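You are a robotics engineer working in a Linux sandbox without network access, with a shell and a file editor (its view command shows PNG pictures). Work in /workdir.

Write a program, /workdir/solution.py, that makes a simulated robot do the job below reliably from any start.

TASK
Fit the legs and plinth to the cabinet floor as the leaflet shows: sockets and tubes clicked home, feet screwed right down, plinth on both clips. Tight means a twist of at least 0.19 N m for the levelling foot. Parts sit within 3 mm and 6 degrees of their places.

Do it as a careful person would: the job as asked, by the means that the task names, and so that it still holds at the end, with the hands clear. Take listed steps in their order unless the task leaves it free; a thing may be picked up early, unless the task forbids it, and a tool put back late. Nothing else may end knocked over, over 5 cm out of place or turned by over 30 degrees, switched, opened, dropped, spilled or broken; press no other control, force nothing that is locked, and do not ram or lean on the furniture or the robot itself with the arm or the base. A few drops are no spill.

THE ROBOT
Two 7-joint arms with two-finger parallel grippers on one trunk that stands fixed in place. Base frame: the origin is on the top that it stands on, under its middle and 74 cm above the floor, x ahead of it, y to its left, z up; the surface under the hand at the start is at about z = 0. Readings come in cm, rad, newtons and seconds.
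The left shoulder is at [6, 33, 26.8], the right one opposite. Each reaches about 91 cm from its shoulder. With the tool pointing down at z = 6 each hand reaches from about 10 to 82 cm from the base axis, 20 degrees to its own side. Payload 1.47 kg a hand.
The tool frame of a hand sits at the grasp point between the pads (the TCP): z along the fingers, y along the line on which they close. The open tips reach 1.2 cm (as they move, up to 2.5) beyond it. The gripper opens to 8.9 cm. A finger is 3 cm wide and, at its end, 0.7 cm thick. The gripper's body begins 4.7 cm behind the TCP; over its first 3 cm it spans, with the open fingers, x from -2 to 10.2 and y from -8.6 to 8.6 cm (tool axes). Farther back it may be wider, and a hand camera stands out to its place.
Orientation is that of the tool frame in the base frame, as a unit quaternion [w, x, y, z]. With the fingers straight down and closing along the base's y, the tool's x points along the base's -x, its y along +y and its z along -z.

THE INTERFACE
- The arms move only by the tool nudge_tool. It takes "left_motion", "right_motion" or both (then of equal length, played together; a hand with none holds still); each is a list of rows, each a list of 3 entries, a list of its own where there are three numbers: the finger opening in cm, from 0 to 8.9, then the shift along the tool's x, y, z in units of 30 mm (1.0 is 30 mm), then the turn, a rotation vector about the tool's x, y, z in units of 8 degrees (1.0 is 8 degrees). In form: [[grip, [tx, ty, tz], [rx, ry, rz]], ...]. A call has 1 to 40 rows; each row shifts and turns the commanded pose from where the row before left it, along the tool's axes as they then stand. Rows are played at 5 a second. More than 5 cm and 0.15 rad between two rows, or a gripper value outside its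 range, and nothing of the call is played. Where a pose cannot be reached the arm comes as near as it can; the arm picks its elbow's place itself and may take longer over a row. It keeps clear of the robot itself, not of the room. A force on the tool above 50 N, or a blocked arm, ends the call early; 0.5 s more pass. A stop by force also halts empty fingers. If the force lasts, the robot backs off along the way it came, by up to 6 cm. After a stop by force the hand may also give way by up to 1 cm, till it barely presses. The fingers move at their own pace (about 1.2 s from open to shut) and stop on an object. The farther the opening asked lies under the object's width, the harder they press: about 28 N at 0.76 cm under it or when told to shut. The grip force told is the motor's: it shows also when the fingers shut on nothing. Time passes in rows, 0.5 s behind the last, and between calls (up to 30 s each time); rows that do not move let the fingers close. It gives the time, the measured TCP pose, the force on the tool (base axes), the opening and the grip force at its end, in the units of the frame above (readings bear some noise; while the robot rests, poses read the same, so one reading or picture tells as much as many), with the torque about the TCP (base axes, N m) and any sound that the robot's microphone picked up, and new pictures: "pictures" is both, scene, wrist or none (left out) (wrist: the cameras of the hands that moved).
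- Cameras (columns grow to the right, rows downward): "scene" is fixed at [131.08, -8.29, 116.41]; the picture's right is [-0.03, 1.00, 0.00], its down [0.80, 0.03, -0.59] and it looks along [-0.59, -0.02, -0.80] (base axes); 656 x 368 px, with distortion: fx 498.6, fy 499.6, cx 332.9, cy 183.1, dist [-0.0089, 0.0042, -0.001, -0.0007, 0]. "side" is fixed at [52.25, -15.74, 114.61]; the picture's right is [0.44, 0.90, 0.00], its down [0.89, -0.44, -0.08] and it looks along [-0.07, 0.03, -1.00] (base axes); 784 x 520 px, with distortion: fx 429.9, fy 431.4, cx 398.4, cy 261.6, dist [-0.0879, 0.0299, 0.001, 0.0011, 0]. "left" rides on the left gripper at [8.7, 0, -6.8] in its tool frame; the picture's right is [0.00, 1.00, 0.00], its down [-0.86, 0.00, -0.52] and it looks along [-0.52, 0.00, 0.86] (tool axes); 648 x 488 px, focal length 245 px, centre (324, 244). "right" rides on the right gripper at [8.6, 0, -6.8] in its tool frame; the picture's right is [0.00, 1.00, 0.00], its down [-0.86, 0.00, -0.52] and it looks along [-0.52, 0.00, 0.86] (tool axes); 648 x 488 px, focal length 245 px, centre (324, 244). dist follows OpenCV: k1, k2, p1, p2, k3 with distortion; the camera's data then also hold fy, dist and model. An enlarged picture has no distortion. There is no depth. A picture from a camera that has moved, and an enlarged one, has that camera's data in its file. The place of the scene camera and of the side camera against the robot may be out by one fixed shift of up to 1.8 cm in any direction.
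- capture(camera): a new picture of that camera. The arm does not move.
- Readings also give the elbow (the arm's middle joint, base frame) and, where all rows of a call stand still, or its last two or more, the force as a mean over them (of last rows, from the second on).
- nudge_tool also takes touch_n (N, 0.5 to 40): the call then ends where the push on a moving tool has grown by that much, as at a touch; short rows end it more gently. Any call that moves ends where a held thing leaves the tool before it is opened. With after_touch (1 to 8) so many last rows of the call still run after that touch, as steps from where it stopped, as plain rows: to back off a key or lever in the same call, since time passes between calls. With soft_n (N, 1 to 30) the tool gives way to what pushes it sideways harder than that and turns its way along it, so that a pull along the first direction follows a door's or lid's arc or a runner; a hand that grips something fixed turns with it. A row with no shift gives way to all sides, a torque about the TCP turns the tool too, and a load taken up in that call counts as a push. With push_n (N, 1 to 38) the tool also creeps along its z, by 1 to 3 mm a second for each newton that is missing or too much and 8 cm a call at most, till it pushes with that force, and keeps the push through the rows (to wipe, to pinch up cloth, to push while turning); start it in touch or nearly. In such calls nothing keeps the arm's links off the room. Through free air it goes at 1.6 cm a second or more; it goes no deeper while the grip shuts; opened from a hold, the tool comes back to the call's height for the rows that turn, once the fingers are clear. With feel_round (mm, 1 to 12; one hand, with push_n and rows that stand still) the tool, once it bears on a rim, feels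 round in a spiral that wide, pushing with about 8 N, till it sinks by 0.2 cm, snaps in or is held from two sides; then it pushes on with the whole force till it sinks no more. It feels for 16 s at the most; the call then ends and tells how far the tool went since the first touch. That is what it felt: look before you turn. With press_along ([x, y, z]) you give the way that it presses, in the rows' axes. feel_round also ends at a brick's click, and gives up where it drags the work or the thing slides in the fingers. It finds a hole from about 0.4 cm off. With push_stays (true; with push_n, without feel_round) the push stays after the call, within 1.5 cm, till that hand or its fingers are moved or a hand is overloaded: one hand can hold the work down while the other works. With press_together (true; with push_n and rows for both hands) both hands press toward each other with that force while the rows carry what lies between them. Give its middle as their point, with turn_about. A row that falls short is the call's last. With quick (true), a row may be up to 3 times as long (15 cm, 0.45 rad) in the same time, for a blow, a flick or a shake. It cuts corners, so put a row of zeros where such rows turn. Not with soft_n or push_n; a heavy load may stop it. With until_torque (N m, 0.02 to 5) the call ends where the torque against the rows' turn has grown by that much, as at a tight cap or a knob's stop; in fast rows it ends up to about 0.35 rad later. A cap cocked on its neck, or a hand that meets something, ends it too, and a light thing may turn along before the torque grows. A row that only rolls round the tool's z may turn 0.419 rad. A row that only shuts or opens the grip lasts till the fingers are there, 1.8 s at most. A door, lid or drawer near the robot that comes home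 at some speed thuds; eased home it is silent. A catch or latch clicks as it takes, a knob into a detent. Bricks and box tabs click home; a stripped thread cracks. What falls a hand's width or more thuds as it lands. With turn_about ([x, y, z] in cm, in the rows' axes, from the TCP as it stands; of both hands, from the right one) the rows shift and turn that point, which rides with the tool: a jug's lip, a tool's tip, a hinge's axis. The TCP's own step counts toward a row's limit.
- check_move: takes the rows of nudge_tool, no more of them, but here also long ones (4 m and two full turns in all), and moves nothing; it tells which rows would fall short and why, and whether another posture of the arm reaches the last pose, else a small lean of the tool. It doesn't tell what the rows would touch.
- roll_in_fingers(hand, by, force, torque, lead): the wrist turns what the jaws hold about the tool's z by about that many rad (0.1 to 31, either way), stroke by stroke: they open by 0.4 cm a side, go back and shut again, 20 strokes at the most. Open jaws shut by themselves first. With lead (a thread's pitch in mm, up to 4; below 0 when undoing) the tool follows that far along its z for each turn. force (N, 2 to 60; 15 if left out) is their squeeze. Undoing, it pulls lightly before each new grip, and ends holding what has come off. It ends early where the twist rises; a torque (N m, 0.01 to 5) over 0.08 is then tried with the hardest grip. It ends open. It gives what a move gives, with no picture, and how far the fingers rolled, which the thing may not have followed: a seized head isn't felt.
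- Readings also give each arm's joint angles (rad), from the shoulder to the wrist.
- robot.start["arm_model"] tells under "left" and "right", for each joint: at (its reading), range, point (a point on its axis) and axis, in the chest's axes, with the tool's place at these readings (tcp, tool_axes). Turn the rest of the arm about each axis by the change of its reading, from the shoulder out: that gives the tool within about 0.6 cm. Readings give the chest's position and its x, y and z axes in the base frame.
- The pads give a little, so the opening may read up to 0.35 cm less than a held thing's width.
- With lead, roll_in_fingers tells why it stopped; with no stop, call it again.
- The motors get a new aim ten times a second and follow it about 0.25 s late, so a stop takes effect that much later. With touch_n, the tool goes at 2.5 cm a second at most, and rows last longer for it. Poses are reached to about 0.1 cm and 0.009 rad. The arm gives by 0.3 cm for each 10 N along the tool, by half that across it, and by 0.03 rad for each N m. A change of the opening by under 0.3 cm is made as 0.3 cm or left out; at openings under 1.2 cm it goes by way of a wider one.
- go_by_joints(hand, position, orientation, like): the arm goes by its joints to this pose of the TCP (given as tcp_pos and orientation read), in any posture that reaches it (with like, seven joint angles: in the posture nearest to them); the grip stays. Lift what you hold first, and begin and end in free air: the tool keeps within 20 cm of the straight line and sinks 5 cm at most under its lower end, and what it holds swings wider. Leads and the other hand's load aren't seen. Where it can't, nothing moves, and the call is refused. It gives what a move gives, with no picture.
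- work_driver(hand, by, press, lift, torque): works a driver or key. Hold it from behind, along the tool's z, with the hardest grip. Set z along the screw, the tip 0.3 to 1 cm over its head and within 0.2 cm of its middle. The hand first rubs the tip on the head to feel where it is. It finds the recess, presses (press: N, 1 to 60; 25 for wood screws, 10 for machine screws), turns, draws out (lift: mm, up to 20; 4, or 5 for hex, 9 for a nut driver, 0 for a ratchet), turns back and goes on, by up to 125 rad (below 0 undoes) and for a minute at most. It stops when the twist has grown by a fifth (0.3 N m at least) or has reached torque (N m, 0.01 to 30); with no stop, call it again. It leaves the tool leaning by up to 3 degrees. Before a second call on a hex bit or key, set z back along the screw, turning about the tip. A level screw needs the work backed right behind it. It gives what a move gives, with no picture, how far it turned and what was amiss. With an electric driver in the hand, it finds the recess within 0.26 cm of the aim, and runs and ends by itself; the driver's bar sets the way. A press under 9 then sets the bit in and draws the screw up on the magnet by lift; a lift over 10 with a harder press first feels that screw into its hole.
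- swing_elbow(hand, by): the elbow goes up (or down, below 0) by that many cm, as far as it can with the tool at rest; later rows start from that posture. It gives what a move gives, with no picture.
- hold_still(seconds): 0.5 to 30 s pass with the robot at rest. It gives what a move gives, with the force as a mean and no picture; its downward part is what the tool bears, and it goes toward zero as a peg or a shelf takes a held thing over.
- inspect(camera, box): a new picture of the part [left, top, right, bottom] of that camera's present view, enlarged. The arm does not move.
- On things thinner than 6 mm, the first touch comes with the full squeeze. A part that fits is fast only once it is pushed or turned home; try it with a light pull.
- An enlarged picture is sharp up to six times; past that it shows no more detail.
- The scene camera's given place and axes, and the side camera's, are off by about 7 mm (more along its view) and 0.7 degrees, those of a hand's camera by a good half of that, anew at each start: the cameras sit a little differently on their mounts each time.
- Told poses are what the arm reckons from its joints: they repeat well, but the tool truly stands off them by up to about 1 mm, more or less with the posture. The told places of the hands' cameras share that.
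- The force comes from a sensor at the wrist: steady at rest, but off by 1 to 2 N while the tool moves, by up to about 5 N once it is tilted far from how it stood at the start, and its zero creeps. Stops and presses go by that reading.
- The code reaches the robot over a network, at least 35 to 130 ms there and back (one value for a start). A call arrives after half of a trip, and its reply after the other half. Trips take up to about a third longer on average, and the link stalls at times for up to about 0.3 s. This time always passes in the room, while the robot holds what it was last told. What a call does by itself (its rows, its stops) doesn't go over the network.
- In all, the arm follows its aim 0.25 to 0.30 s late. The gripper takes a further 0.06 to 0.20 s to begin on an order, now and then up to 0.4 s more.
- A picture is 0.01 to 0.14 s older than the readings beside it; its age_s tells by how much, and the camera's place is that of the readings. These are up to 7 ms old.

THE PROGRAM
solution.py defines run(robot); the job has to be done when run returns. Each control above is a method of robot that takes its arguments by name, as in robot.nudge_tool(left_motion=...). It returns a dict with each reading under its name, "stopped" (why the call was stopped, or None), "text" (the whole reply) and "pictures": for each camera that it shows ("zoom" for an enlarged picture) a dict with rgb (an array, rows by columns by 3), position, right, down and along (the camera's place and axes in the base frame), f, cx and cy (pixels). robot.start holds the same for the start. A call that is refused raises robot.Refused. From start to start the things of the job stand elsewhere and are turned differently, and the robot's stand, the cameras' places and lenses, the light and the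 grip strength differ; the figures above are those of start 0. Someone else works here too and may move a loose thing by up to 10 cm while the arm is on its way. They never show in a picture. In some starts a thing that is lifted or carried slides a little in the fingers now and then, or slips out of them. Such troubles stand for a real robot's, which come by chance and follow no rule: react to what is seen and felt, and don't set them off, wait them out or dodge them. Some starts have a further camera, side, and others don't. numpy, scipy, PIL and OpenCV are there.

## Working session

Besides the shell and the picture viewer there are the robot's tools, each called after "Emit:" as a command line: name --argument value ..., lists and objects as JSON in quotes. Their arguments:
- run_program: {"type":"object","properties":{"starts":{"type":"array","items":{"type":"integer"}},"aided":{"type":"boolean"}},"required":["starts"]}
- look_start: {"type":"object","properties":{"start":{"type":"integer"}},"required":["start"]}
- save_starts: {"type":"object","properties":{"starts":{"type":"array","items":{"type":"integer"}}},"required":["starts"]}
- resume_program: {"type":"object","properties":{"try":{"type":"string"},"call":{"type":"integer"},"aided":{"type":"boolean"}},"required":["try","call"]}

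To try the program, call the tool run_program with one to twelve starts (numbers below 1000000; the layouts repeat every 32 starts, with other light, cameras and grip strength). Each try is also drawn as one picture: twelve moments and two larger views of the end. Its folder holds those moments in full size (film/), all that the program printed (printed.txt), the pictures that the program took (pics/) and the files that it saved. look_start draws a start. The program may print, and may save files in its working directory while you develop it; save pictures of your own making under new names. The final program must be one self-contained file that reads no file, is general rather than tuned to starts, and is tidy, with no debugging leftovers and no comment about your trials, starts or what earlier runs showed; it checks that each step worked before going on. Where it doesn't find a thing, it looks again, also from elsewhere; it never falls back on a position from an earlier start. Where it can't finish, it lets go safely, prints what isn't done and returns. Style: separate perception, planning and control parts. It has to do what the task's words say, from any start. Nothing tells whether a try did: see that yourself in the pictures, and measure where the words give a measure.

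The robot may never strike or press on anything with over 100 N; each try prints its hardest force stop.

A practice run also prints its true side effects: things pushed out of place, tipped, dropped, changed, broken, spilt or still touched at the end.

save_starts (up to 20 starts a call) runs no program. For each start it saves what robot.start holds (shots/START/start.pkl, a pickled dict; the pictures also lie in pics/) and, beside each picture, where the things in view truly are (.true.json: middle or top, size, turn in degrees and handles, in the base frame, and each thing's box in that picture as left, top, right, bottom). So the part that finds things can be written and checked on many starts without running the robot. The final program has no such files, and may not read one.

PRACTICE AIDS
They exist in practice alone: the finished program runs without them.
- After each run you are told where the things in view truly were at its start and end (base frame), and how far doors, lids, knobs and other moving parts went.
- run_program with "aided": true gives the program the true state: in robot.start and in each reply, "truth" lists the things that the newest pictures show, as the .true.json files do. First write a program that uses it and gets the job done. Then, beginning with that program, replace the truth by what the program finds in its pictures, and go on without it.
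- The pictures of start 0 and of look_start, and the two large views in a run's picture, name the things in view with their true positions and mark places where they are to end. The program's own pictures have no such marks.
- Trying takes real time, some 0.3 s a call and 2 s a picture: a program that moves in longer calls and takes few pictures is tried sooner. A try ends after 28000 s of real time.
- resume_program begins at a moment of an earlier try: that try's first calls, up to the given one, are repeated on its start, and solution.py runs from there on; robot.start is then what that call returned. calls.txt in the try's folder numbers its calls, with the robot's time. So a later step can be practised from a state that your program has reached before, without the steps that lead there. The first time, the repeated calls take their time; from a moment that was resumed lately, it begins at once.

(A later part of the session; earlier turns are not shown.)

Emit:
run_program --starts '[0,1,6,7,11,13,14,15,16,19]' --aided true

```text
start 0: the program ran to its end; ended at 1795 s after 1096 calls; force stops 0; side effects: unit leg2 on the floor; picture: runs/027_start0/film.png
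truly, at the start (base frame, cm): plinth clip middle [31.6, 12.2, 1.9], turned 56.0 degrees; plinth clip middle [6.9, 20.8, 1.9], turned 22.0 degrees; plinth board middle [69.3, -40.3, 7.5], turned 45.0 degrees; leg socket middle [25.5, 8.0, 2.1], turned 120.0 degrees; leg tube middle [62.4, -15.9, 1.5], turned -58.0 degrees; levelling foot middle [55.1, -37.9, 2.5], turned -31.0 degrees; leg socket middle [22.2, 16.4, 2.1], turned 148.0 degrees; leg tube middle [78.2, -23.3, 1.5], turned 26.0 degrees; levelling foot middle [43.2, -41.1, 2.5], turned -39.0 degrees; leg socket middle [15.4, -4.1, 2.1], turned -165.0 degrees; leg tube middle [60.2, -22.5, 1.5], turned -3.0 degrees; levelling foot middle [33.4, -39.0, 2.5], turned -162.0 degrees; leg socket middle [10.0, 8.7, 2.1], turned -42.0 degrees; leg tube middle [67.9, -29.9, 1.5], turned 29.0 degrees; levelling foot middle [80.7, -41.4, 2.5], turned -132.0 degrees; cabinet floor panel middle [40.4, -11.2, 0.9], turned 135.0 degrees
truly, at the end (base frame, cm): plinth clip middle [31.6, 12.2, 1.9], turned 56.0 degrees; plinth clip middle [6.9, 20.8, 1.9], turned 22.0 degrees; plinth board middle [69.3, -40.3, 7.5], turned 45.0 degrees; leg socket middle [39.8, 2.2, 3.0], turned 45.0 degrees; leg tube middle [43.3, -22.5, 7.6], turned 119.0 degrees; levelling foot middle [55.0, -38.1, 2.5], turned -31.0 degrees; leg socket middle [54.0, -11.9, 3.0], turned 135.0 degrees; leg tube middle [39.8, 2.2, 7.6], turned -106.0 degrees; levelling foot middle [43.1, -42.2, 2.5], turned -39.0 degrees; leg socket middle [43.3, -22.5, 3.0], turned 135.0 degrees; leg tube middle [52.6, 8.7, -72.4], turned 98.0 degrees; levelling foot middle [33.4, -39.0, 2.5], turned -162.0 degrees; leg socket middle [29.2, -8.4, 3.0], turned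 -45.0 degrees; leg tube middle [29.2, -8.4, 7.6], turned 94.0 degrees; levelling foot middle [80.7, -41.4, 2.5], turned -132.0 degrees; cabinet leaflet middle [26.1, -53.7, 13.3], turned 135.0 degrees
Trying again: the socket has left the fingers.
Trying again: the tube has left the fingers.
Trying again: the tube has left the fingers.
Trying again: the tube has left the fingers.
Trying again: no loose tube was found.
Trying again: no loose tube was found.
Trying again: no loose tube was found.
Trying again: no loose tube was found.
Trying again: no loose tube was found.
Trying again: no loose tube was found.
Trying again: no loose tube was found.
Giving up: no loose tube was found.
Not done: tube 4, clip 1, clip 2, foot 1, foot 2, foot 3, foot 4, plinth 1

start 1: the program ran to its end; ended at 1131 s after 637 calls; force stops 0; side effects: none; picture: runs/027_start1/film.png
truly, at the start (base frame, cm): plinth clip middle [33.0, 15.0, 1.9], turned 40.0 degrees; plinth clip middle [22.2, 31.1, 1.9], turned -130.0 degrees; plinth board middle [72.8, -36.7, 7.5], turned 45.0 degrees; leg socket middle [26.6, 7.9, 2.1], turned -121.0 degrees; leg tube middle [71.2, -16.6, 5.2], turned 112.0 degrees; levelling foot middle [64.0, -33.1, 2.5], turned -17.0 degrees; leg socket middle [25.7, 22.0, 2.1], turned 78.0 degrees; leg tube middle [79.1, -20.7, 1.5], turned 60.0 degrees; levelling foot middle [40.7, -32.9, 2.5], turned -19.0 degrees; leg socket middle [22.2, 0.2, 2.1], turned -97.0 degrees; leg tube middle [60.7, -19.7, 1.5], turned 21.0 degrees; levelling foot middle [51.9, -27.7, 2.5], turned -60.0 degrees; leg socket middle [15.4, 8.8, 2.1], turned 72.0 degrees; leg tube middle [69.1, -23.4, 5.2], turned 144.0 degrees; levelling foot middle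 [54.9, -40.9, 2.5], turned 118.0 degrees; cabinet floor panel middle [44.0, -7.6, 0.9], turned 135.0 degrees
truly, at the end (base frame, cm): plinth clip middle [45.8, -19.9, 6.9], turned 136.0 degrees; plinth clip middle [31.7, -5.7, 6.9], turned 136.0 degrees; plinth board middle [36.1, -15.6, 8.9], turned 135.0 degrees; leg socket middle [46.7, -19.0, 3.0], turned -135.0 degrees; leg tube middle [43.4, 5.8, 7.6], turned 93.0 degrees; levelling foot middle [43.4, 5.8, 13.9], turned -12.0 degrees; leg socket middle [57.4, -8.4, 3.0], turned 45.0 degrees; leg tube middle [57.4, -8.4, 7.6], turned 39.0 degrees; levelling foot middle [32.7, -4.7, 13.9], turned -8.0 degrees; leg socket middle [43.4, 5.8, 3.0], turned -135.0 degrees; leg tube middle [46.7, -19.0, 7.6], turned -128.0 degrees; levelling foot middle [57.4, -8.4, 13.9], turned -53.0 degrees; leg socket middle [32.7, -4.7, 3.0], turned 45.0 degrees; leg tube middle [32.7, -4.7, 7.6], turned 168.0 degrees; levelling foot middle [46.7, -19.0, 13.9], turned 129.0 degrees; cabinet leaflet middle [33.0, -54.9, 13.3], turned 145.0 degrees
Trying again: a tube is not where it was.
Trying again: a clip is not where it was.
Trying again: the clip has left the fingers.

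start 6: the program ran to its end; ended at 649 s after 405 calls; force stops 0; side effects: none; picture: runs/027_start6/film.png
truly, at the start (base frame, cm): plinth clip middle [37.4, 18.1, 1.9], turned 37.0 degrees; plinth clip middle [23.5, 25.3, 1.9], turned 58.0 degrees; plinth board middle [72.8, -36.7, 7.5], turned 45.0 degrees; leg socket middle [26.5, 15.2, 2.1], turned 137.0 degrees; leg tube middle [67.4, -11.3, 1.5], turned 58.0 degrees; levelling foot middle [42.9, -32.9, 2.5], turned -66.0 degrees; leg socket middle [7.4, 17.6, 2.1], turned 176.0 degrees; leg tube middle [78.0, -20.9, 1.5], turned -77.0 degrees; levelling foot middle [54.5, -30.1, 2.5], turned -115.0 degrees; leg socket middle [21.6, 6.0, 2.1], turned 106.0 degrees; leg tube middle [60.5, -22.3, 1.5], turned 171.0 degrees; levelling foot middle [51.8, -42.0, 2.5], turned 98.0 degrees; leg socket middle [18.7, 18.3, 2.1], turned -108.0 degrees; leg tube middle [73.0, -28.4, 1.5], turned -119.0 degrees; levelling foot middle [63.4, -34.9, 2.5], turned 123.0 degrees; cabinet floor panel middle [44.0, -7.6, 0.9], turned 135.0 degrees
truly, at the end (base frame, cm): plinth clip middle [45.8, -19.9, 6.9], turned 135.0 degrees; plinth clip middle [31.6, -5.7, 6.9], turned 133.0 degrees; plinth board middle [72.8, -36.7, 7.5], turned 45.0 degrees; leg socket middle [57.3, -8.4, 3.0], turned 135.0 degrees; leg tube middle [46.7, -19.0, 7.6], turned 74.0 degrees; levelling foot middle [42.9, -32.9, 2.5], turned -66.0 degrees; leg socket middle [32.6, -4.8, 3.0], turned -135.0 degrees; leg tube middle [43.2, 5.8, 7.6], turned -5.0 degrees; levelling foot middle [54.5, -30.1, 2.5], turned -115.0 degrees; leg socket middle [46.7, -19.0, 3.0], turned 45.0 degrees; leg tube middle [32.6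, -4.8, 7.6], turned 25.0 degrees; levelling foot middle [51.8, -42.0, 2.5], turned 98.0 degrees; leg socket middle [43.2, 5.8, 3.0], turned -135.0 degrees; leg tube middle [57.3, -8.4, 7.6], turned -23.0 degrees; levelling foot middle [63.4, -34.9, 2.5], turned 123.0 degrees; cabinet leaflet middle [32.1, -50.7, 13.3], turned 128.0 degrees
Trying again: the socket has left the fingers.
Trying again: the tube does not go into its place.
Trying again: a clip is not where it was.
Trying again: the clip cannot be brought to its place as it is held.
Trying again: there is no place to set the clip down.
Trying again: there is no place to set the clip down.
Trying again: there is no place to set the clip down.
Trying again: there is no place to set the clip down.
Trying again: there is no place to set the clip down.
Trying again: there is no place to set the clip down.
Giving up: there is no place to set the clip down.
Not done: clip 1, foot 1, foot 2, foot 3, foot 4, plinth 1

start 7: the program ran to its end; ended at 939 s after 447 calls; force stops 0; side effects: none; picture: runs/027_start7/film.png
truly, at the start (base frame, cm): plinth clip middle [38.2, 24.0, 1.9], turned -165.0 degrees; plinth clip middle [17.0, 36.4, 1.9], turned -147.0 degrees; plinth board middle [76.3, -33.2, 7.5], turned 45.0 degrees; leg socket middle [34.8, 16.6, 2.1], turned 136.0 degrees; leg tube middle [71.6, -7.0, 1.5], turned 54.0 degrees; levelling foot middle [61.0, -20.1, 2.5], turned -83.0 degrees; leg socket middle [25.9, 24.1, 2.1], turned 110.0 degrees; leg tube middle [73.8, -13.0, 1.5], turned -106.0 degrees; levelling foot middle [68.4, -29.5, 2.5], turned 142.0 degrees; leg socket middle [24.2, 3.5, 2.1], turned -74.0 degrees; leg tube middle [65.8, -14.9, 5.2],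 turned 131.0 degrees; levelling foot middle [46.2, -32.5, 2.5], turned -84.0 degrees; leg socket middle [11.0, 4.8, 2.1], turned 122.0 degrees; leg tube middle [74.9, -23.2, 1.5], turned 176.0 degrees; levelling foot middle [59.2, -39.8, 2.5], turned 60.0 degrees; cabinet floor panel middle [47.5, -4.1, 0.9], turned 135.0 degrees
truly, at the end (base frame, cm): plinth clip middle [38.2, 24.0, 1.9], turned -165.0 degrees; plinth clip middle [17.0, 36.4, 1.9], turned -147.0 degrees; plinth board middle [76.3, -33.2, 7.5], turned 45.0 degrees; leg socket middle [61.0, -4.9, 3.0], turned 135.0 degrees; leg tube middle [70.8, -12.0, 1.6], turned 168.0 degrees; levelling foot middle [29.2, -18.3, 2.5], turned -59.0 degrees; leg socket middle [46.8, 9.3, 3.0], turned 135.0 degrees; leg tube middle [74.0, -13.0, 1.5], turned -104.0 degrees; levelling foot middle [68.4, -29.5, 2.5], turned 142.0 degrees; leg socket middle [50.3, -15.5, 3.0], turned -135.0 degrees; leg tube middle [36.2, -1.3, 7.6], turned 118.0 degrees; levelling foot middle [46.2, -32.5, 2.5], turned -84.0 degrees; leg socket middle [36.2, -1.3, 3.0], turned 135.0 degrees; leg tube middle [46.8, 9.3, 7.6], turned -110.0 degrees; levelling foot middle [59.2, -39.8, 2.5], turned 60.0 degrees; cabinet leaflet middle [40.0, -51.9, 13.3], turned 138.0 degrees
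Trying again: the tube has left the fingers.
Trying again: the tube has left the fingers.
Trying again: no tube can be taken where it lies.
Trying again: no tube can be taken where it lies.
Trying again: no tube can be taken where it lies.
Trying again: no tube can be taken where it lies.
Trying again: no tube can be taken where it lies.
Trying again: no tube can be taken where it lies.
Trying again: no tube can be taken where it lies.
Giving up: no tube can be taken where it lies.
Not done: tube 2, tube 4, clip 1, clip 2, foot 1, foot 2, foot 3, foot 4, plinth 1

start 11: the program ran to its end; ended at 1523 s after 922 calls; force stops 0; side effects: none; picture: runs/027_start11/film.png
truly, at the start (base frame, cm): plinth clip middle [40.5, 26.8, 1.9], turned 25.0 degrees; plinth clip middle [23.6, 34.0, 1.9], turned 169.0 degrees; plinth board middle [76.3, -33.2, 7.5], turned 45.0 degrees; leg socket middle [35.7, 12.5, 2.1], turned -154.0 degrees; leg tube middle [72.5, -5.3, 1.5], turned 115.0 degrees; levelling foot middle [58.1, -41.0, 2.5], turned -155.0 degrees; leg socket middle [24.1, 22.0, 2.1], turned -138.0 degrees; leg tube middle [74.5, -12.5, 1.5], turned -175.0 degrees; levelling foot middle [64.6, -30.4, 2.5], turned -124.0 degrees; leg socket middle [23.1, 5.0, 2.1], turned -121.0 degrees; leg tube middle [64.6, -15.8, 1.5], turned -120.0 degrees; levelling foot middle [61.1, -22.5, 2.5], turned 144.0 degrees; leg socket middle [21.6, 14.4, 2.1], turned 146.0 degrees; leg tube middle [73.9, -22.5, 1.5], turned 165.0 degrees; levelling foot middle [46.9, -30.8, 2.5], turned 139.0 degrees; cabinet floor panel middle [47.5, -4.1, 0.9], turned 135.0 degrees
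truly, at the end (base frame, cm): plinth clip middle [38.2, 14.2, 2.6], turned 59.0 degrees; plinth clip middle [39.2, 8.7, 4.1], turned -159.0 degrees; plinth board middle [76.3, -33.2, 7.5], turned 45.0 degrees; leg socket middle [60.9, -4.8, 3.0], turned 135.0 degrees; leg tube middle [36.1, -1.3, 7.6], turned 85.0 degrees; levelling foot middle [58.1, -41.0, 2.5], turned -155.0 degrees; leg socket middle [36.1, -1.3, 3.0], turned -135.0 degrees; leg tube middle [50.3, -15.4, 7.6], turned -165.0 degrees; levelling foot middle [64.6, -30.4, 2.5], turned -124.0 degrees; leg socket middle [46.8, 9.3, 3.0], turned -135.0 degrees; leg tube middle [60.9, -4.8, 7.6], turned 35.0 degrees; levelling foot middle [60.4, -25.2, 2.0], turned 154.0 degrees; leg socket middle [50.3, -15.4, 3.0], turned 135.0 degrees; leg tube middle [46.8, 9.3, 7.6], turned -110.0 degrees; levelling foot middle [46.9, -30.8, 2.5], turned 139.0 degrees; cabinet leaflet middle [42.2, -47.6, 13.3], turned 135.0 degrees
Trying again: the tube has left the fingers.
Trying again: a tube is not where it was.
Trying again: the clip has left the fingers.
Trying again: the clip has left the fingers.
Trying again: the clip has left the fingers.
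Trying again: no loose clip was found.
Trying again: no loose clip was found.
Trying again: no loose clip was found.
Trying again: no loose clip was found.
Giving up: no loose clip was found.
Not done: clip 1, clip 2, foot 1, foot 2, foot 3, foot 4, plinth 1

start 13: the program ran to its end; ended at 1245 s after 700 calls; force stops 0; side effects: none; picture: runs/027_start13/film.png
truly, at the start (base frame, cm): plinth clip middle [31.2, 12.6, 1.9], turned 46.0 degrees; plinth clip middle [23.0, 26.5, 1.9], turned 34.0 degrees; plinth board middle [69.3, -40.3, 7.5], turned 45.0 degrees; leg socket middle [24.3, 8.3, 2.1], turned 16.0 degrees; leg tube middle [66.7, -20.8, 1.5], turned 68.0 degrees; levelling foot middle [63.1, -55.3, 2.5], turned 45.0 degrees; leg socket middle [18.2, 20.9, 2.1], turned 133.0 degrees; leg tube middle [73.2, -24.8, 1.5], turned 5.0 degrees; levelling foot middle [55.2, -35.0, 2.5], turned 112.0 degrees; leg socket middle [15.6, -2.0, 2.1], turned 26.0 degrees; leg tube middle [61.1, -24.0, 1.5], turned 86.0 degrees; levelling foot middle [33.8, -31.0, 2.5], turned -146.0 degrees; leg socket middle [11.9, 9.4, 2.1], turned 38.0 degrees; leg tube middle [69.7, -30.8, 1.5], turned 14.0 degrees; levelling foot middle [40.1, -44.8, 2.5], turned -67.0 degrees; cabinet floor panel middle [40.4, -11.2, 0.9], turned 135.0 degrees
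truly, at the end (base frame, cm): plinth clip middle [42.2, -23.5, 6.9], turned 137.0 degrees; plinth clip middle [28.1, -9.3, 6.9], turned 136.0 degrees; plinth board middle [32.5, -19.2, 8.9], turned 135.0 degrees; leg socket middle [53.9, -12.0, 3.0], turned -45.0 degrees; leg tube middle [39.8, 2.3, 7.6], turned 91.0 degrees; levelling foot middle [43.2, -22.5, 13.9], turned -89.0 degrees; leg socket middle [29.2, -8.3, 3.0], turned 135.0 degrees; leg tube middle [43.2, -22.5, 7.6], turned 35.0 degrees; levelling foot middle [39.8, 2.3, 13.9], turned 119.0 degrees; leg socket middle [43.2, -22.5, 3.0], turned -46.0 degrees; leg tube middle [29.2, -8.3, 7.6], turned 124.0 degrees; levelling foot middle [29.1, -8.3, 13.9], turned -143.0 degrees; leg socket middle [39.8, 2.3, 3.0], turned 44.0 degrees; leg tube middle [53.9, -12.0, 7.6], turned 120.0 degrees; levelling foot middle [53.9, -12.0, 13.9], turned -40.0 degrees; cabinet leaflet middle [27.6, -58.0, 13.3], turned 145.0 degrees
Trying again: the socket has left the fingers.
Trying again: the tube has left the fingers.
Trying again: the clip has left the fingers.
Trying again: the foot has left the fingers.

start 14: the program ran to its end; ended at 1232 s after 686 calls; force stops 0; side effects: none; picture: runs/027_start14/film.png
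truly, at the start (base frame, cm): plinth clip middle [33.6, 15.3, 1.9], turned 35.0 degrees; plinth clip middle [21.0, 27.1, 1.9], turned 172.0 degrees; plinth board middle [69.3, -40.3, 7.5], turned 45.0 degrees; leg socket middle [25.5, 7.2, 2.1], turned 139.0 degrees; leg tube middle [64.3, -14.2, 1.5], turned 42.0 degrees; levelling foot middle [26.2, -24.0, 2.5], turned 72.0 degrees; leg socket middle [18.9, 16.1, 2.1], turned 132.0 degrees; leg tube middle [73.1, -22.0, 1.5], turned -40.0 degrees; levelling foot middle [40.3, -40.7, 2.5], turned 38.0 degrees; leg socket middle [17.8, 1.4, 2.1], turned 103.0 degrees; leg tube middle [62.1, -25.5, 1.5], turned -113.0 degrees; levelling foot middle [49.5, -34.3, 2.5], turned 145.0 degrees; leg socket middle [10.2, 14.3, 2.1], turned 115.0 degrees; leg tube middle [62.2, -35.2, 1.5], turned -3.0 degrees; levelling foot middle [52.3, -44.3, 2.5], turned -175.0 degrees; cabinet floor panel middle [40.4, -11.2, 0.9], turned 135.0 degrees
truly, at the end (base frame, cm): plinth clip middle [42.2, -23.5, 6.9], turned 133.0 degrees; plinth clip middle [28.1, -9.3, 6.9], turned 132.0 degrees; plinth board middle [32.3, -18.9, 8.9], turned 135.0 degrees; leg socket middle [29.2, -8.3, 3.0], turned -45.0 degrees; leg tube middle [53.9, -12.0, 7.6], turned -71.0 degrees; levelling foot middle [29.2, -8.3, 13.9], turned 124.0 degrees; leg socket middle [53.9, -12.0, 3.0], turned 45.0 degrees; leg tube middle [29.2, -8.3, 7.6], turned 18.0 degrees; levelling foot middle [43.2, -22.5, 13.9], turned -55.0 degrees; leg socket middle [43.2, -22.5, 3.0], turned 45.0 degrees; leg tube middle [39.8, 2.2, 7.6], turned 158.0 degrees; levelling foot middle [39.8, 2.2, 13.9], turned 158.0 degrees; leg socket middle [39.8, 2.2, 3.0], turned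 45.0 degrees; leg tube middle [43.2, -22.5, 7.6], turned 11.0 degrees; levelling foot middle [53.9, -12.0, 13.9], turned -164.0 degrees; cabinet leaflet middle [29.0, -57.0, 13.3], turned 124.0 degrees
Trying again: the socket has left the fingers.
Trying again: the tube has left the fingers.
Trying again: the tube has left the fingers.
Trying again: the foot has left the fingers.

start 15: the program ran to its end; ended at 608 s after 356 calls; force stops 0; side effects: none; picture: runs/027_start15/film.png
truly, at the start (base frame, cm): plinth clip middle [37.9, 21.5, 1.9], turned -37.0 degrees; plinth clip middle [24.2, 36.1, 1.9], turned 143.0 degrees; plinth board middle [76.3, -33.2, 7.5], turned 45.0 degrees; leg socket middle [29.1, 13.7, 2.1], turned -4.0 degrees; leg tube middle [71.2, -10.5, 1.5], turned -141.0 degrees; levelling foot middle [46.4, -31.9, 2.5], turned 51.0 degrees; leg socket middle [21.4, 24.8, 2.1], turned -62.0 degrees; leg tube middle [79.9, -18.8, 5.2], turned 121.0 degrees; levelling foot middle [71.6, -28.9, 2.5], turned 138.0 degrees; leg socket middle [19.9, -0.8, 2.1], turned 170.0 degrees; leg tube middle [60.0, -21.3, 1.5], turned -165.0 degrees; levelling foot middle [62.9, -32.2, 2.5], turned 75.0 degrees; leg socket middle [12.0, 14.2, 2.1], turned 47.0 degrees; leg tube middle [70.7, -18.5, 1.5], turned -163.0 degrees; levelling foot middle [54.4, -39.4, 2.5], turned -113.0 degrees; cabinet floor panel middle [47.5, -4.1, 0.9], turned 135.0 degrees
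truly, at the end (base frame, cm): plinth clip middle [49.8, -16.6, 6.9], turned 160.0 degrees; plinth clip middle [24.2, 36.1, 1.9], turned 143.0 degrees; plinth board middle [76.3, -33.2, 7.5], turned 45.0 degrees; leg socket middle [60.9, -4.7, 3.0], turned -45.0 degrees; leg tube middle [60.9, -4.7, 7.6], turned -45.0 degrees; levelling foot middle [46.4, -31.9, 2.5], turned 51.0 degrees; leg socket middle [36.1, -1.2, 3.0], turned 45.0 degrees; leg tube middle [36.1, -1.2, 7.6], turned 166.0 degrees; levelling foot middle [71.6, -28.9, 2.5], turned 138.0 degrees; leg socket middle [50.3, -15.3, 3.0], turned 135.0 degrees; leg tube middle [46.7, 9.4, 7.6], turned 168.0 degrees; levelling foot middle [62.9, -32.2, 2.5], turned 75.0 degrees; leg socket middle [46.7, 9.4, 3.0], turned 135.0 degrees; leg tube middle [50.3, -15.3, 7.6], turned 112.0 degrees; levelling foot middle [54.4, -39.4, 2.5], turned -113.0 degrees; cabinet leaflet middle [37.1, -49.6, 13.3], turned 122.0 degrees
Trying again: a socket is not where it was.
Trying again: the socket has left the fingers.
Trying again: the tube has left the fingers.
Trying again: the clip cannot be brought to its place as it is held.
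Trying again: there is no place to set the clip down.
Trying again: there is no place to set the clip down.
Trying again: there is no place to set the clip down.
Trying again: there is no place to set the clip down.
Trying again: there is no place to set the clip down.
Trying again: there is no place to set the clip down.
Giving up: there is no place to set the clip down.
Not done: clip 1, clip 2, foot 1, foot 2, foot 3, foot 4, plinth 1

start 16: the program ran to its end; ended at 2114 s after 1177 calls; force stops 1, the hardest at 50 N; side effects: none; picture: runs/027_start16/film.png
truly, at the start (base frame, cm): plinth clip middle [33.0, 28.3, 1.9], turned 7.0 degrees; plinth clip middle [21.5, 33.0, 1.9], turned -69.0 degrees; plinth board middle [69.3, -33.2, 7.5], turned 45.0 degrees; leg socket middle [24.4, 18.9, 2.1], turned -125.0 degrees; leg tube middle [68.2, -9.5, 1.5], turned 146.0 degrees; levelling foot middle [53.3, -22.1, 2.5], turned 133.0 degrees; leg socket middle [8.4, 21.2, 2.1], turned -76.0 degrees; leg tube middle [75.5, -19.0, 1.5], turned 169.0 degrees; levelling foot middle [58.9, -28.5, 2.5], turned -133.0 degrees; leg socket middle [19.6, 9.1, 2.1], turned 73.0 degrees; leg tube middle [58.0, -14.4, 1.5], turned 31.0 degrees; levelling foot middle [39.7, -30.8, 2.5], turned -56.0 degrees; leg socket middle [8.9, 8.3, 2.1], turned -29.0 degrees; leg tube middle [69.4, -23.5, 1.5], turned 9.0 degrees; levelling foot middle [46.0, -36.3, 2.5], turned 45.0 degrees; cabinet floor panel middle [40.4, -4.1, 0.9], turned 135.0 degrees
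truly, at the end (base frame, cm): plinth clip middle [32.6, 1.5, 3.7], turned -160.0 degrees; plinth clip middle [42.3, -16.3, 6.9], turned 136.0 degrees; plinth board middle [69.3, -33.2, 7.5], turned 45.0 degrees; leg socket middle [53.9, -4.7, 3.0], turned -135.0 degrees; leg tube middle [43.3, -15.4, 7.6], turned -25.0 degrees; levelling foot middle [53.3, -22.1, 2.5], turned 133.0 degrees; leg socket middle [29.2, -1.2, 3.0], turned -45.0 degrees; leg tube middle [53.9, -4.7, 7.6], turned 125.0 degrees; levelling foot middle [58.9, -28.5, 2.5], turned -133.0 degrees; leg socket middle [43.3, -15.4, 3.0], turned 45.0 degrees; leg tube middle [39.8, 9.4, 7.6], turned -165.0 degrees; levelling foot middle [39.7, -30.8, 2.5], turned -56.0 degrees; leg socket middle [39.8, 9.4, 3.0], turned 45.0 degrees; leg tube middle [29.2, -1.2, 7.6], turned -9.0 degrees; levelling foot middle [46.0, -36.3, 2.5], turned 45.0 degrees; cabinet leaflet middle [32.5, -51.8, 13.3], turned 128.0 degrees
Trying again: the socket has left the fingers.
Trying again: the socket has left the fingers.
Trying again: a tube is not where it was.
Trying again: the tube has left the fingers.
Trying again: the clip has left the fingers.
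Trying again: no loose clip was found.
Trying again: no loose clip was found.
Trying again: no loose clip was found.
Trying again: no loose clip was found.
Trying again: no loose clip was found.
Trying again: no loose clip was found.
Trying again: no loose clip was found.
Giving up: no loose clip was found.
Not done: clip 1, foot 1, foot 2, foot 3, foot 4, plinth 1

start 19: the program ran to its end; ended at 1099 s after 617 calls; force stops 0; side effects: none; picture: runs/027_start19/film.png
truly, at the start (base frame, cm): plinth clip middle [31.6, 13.0, 1.9], turned -91.0 degrees; plinth clip middle [12.4, 23.6, 1.9], turned 135.0 degrees; plinth board middle [69.3, -40.3, 7.5], turned 45.0 degrees; leg socket middle [23.1, 8.8, 2.1], turned -69.0 degrees; leg tube middle [64.5, -17.0, 1.5], turned 19.0 degrees; levelling foot middle [58.9, -36.2, 2.5], turned 99.0 degrees; leg socket middle [15.0, 14.9, 2.1], turned -180.0 degrees; leg tube middle [74.8, -23.4, 1.5], turned 58.0 degrees; levelling foot middle [31.7, -32.9, 2.5], turned -109.0 degrees; leg socket middle [15.9, -4.5, 2.1], turned -68.0 degrees; leg tube middle [56.4, -25.5, 1.5], turned -152.0 degrees; levelling foot middle [68.3, -54.2, 2.5], turned 15.0 degrees; leg socket middle [8.3, 9.4, 2.1], turned 87.0 degrees; leg tube middle [64.6, -23.9, 1.5], turned -132.0 degrees; levelling foot middle [49.0, -40.0, 2.5], turned -98.0 degrees; cabinet floor panel middle [40.4, -11.2, 0.9], turned 135.0 degrees
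truly, at the end (base frame, cm): plinth clip middle [42.2, -23.5, 6.9], turned 134.0 degrees; plinth clip middle [28.1, -9.3, 6.9], turned 134.0 degrees; plinth board middle [32.5, -19.0, 8.9], turned 135.0 degrees; leg socket middle [53.9, -12.0, 3.0], turned -135.0 degrees; leg tube middle [29.2, -8.3, 7.6], turned -21.0 degrees; levelling foot middle [39.8, 2.3, 13.9], turned 106.0 degrees; leg socket middle [39.8, 2.3, 3.0], turned 135.0 degrees; leg tube middle [53.9, -12.0, 7.6], turned -45.0 degrees; levelling foot middle [29.2, -8.3, 13.9], turned -96.0 degrees; leg socket middle [43.2, -22.5, 3.0], turned -135.0 degrees; leg tube middle [39.8, 2.3, 7.6], turned -77.0 degrees; levelling foot middle [43.2, -22.5, 13.9], turned 21.0 degrees; leg socket middle [29.2, -8.3, 3.0], turned 135.0 degrees; leg tube middle [43.2, -22.5, 7.6], turned -89.0 degrees; levelling foot middle [53.9, -12.0, 13.9], turned -92.0 degrees; cabinet leaflet middle [27.7, -55.9, 13.3], turned 129.0 degrees
Trying again: the left hand cannot get to its goal.
Trying again: the left hand cannot get to its goal.
```

```bash
cd /workdir && cat tmp/drop.txt && ls runs | tail -15 && cat lg.sh && wc -l src/*.py
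```

```text
0.12
025_start19
025_start4
025_start5
025_start7
026_start5
027_start0
027_start1
027_start11
027_start13
027_start14
027_start15
027_start16
027_start19
027_start6
027_start7
#!/bin/bash
# lg.sh run from-pattern [width]
awk -v p="$2" '$0~p{f=1} f' /workdir/runs/$1/dbg.txt | sed 's/|\? *stops so far.* N//' | grep -v '> [a-z_]* *$' | grep -v 'nudge_tool the held thing left the tool *$\|nudge_tool  heard: snap\|  in [0-9]\|as much as was asked *$' | sed 's/  */ /g; s/\[ /[/g; s/ \]/]/g' | cut -c1-${3:-170}
    54 src/dbg.py
    36 src/e1.py
    38 src/e2.py
    24 src/e3.py
    31 src/e4.py
    39 src/e5.py
    47 src/e6.py
    34 src/kin0.py
    45 src/kin1.py
    53 src/lib0.py
   386 src/p1_base.py
   169 src/p2a.py
   148 src/p2b.py
   120 src/p2c.py
   174 src/p3a.py
   178 src/p3b.py
   156 src/p4a.py
   657 src/p4b.py
  2389 total
```

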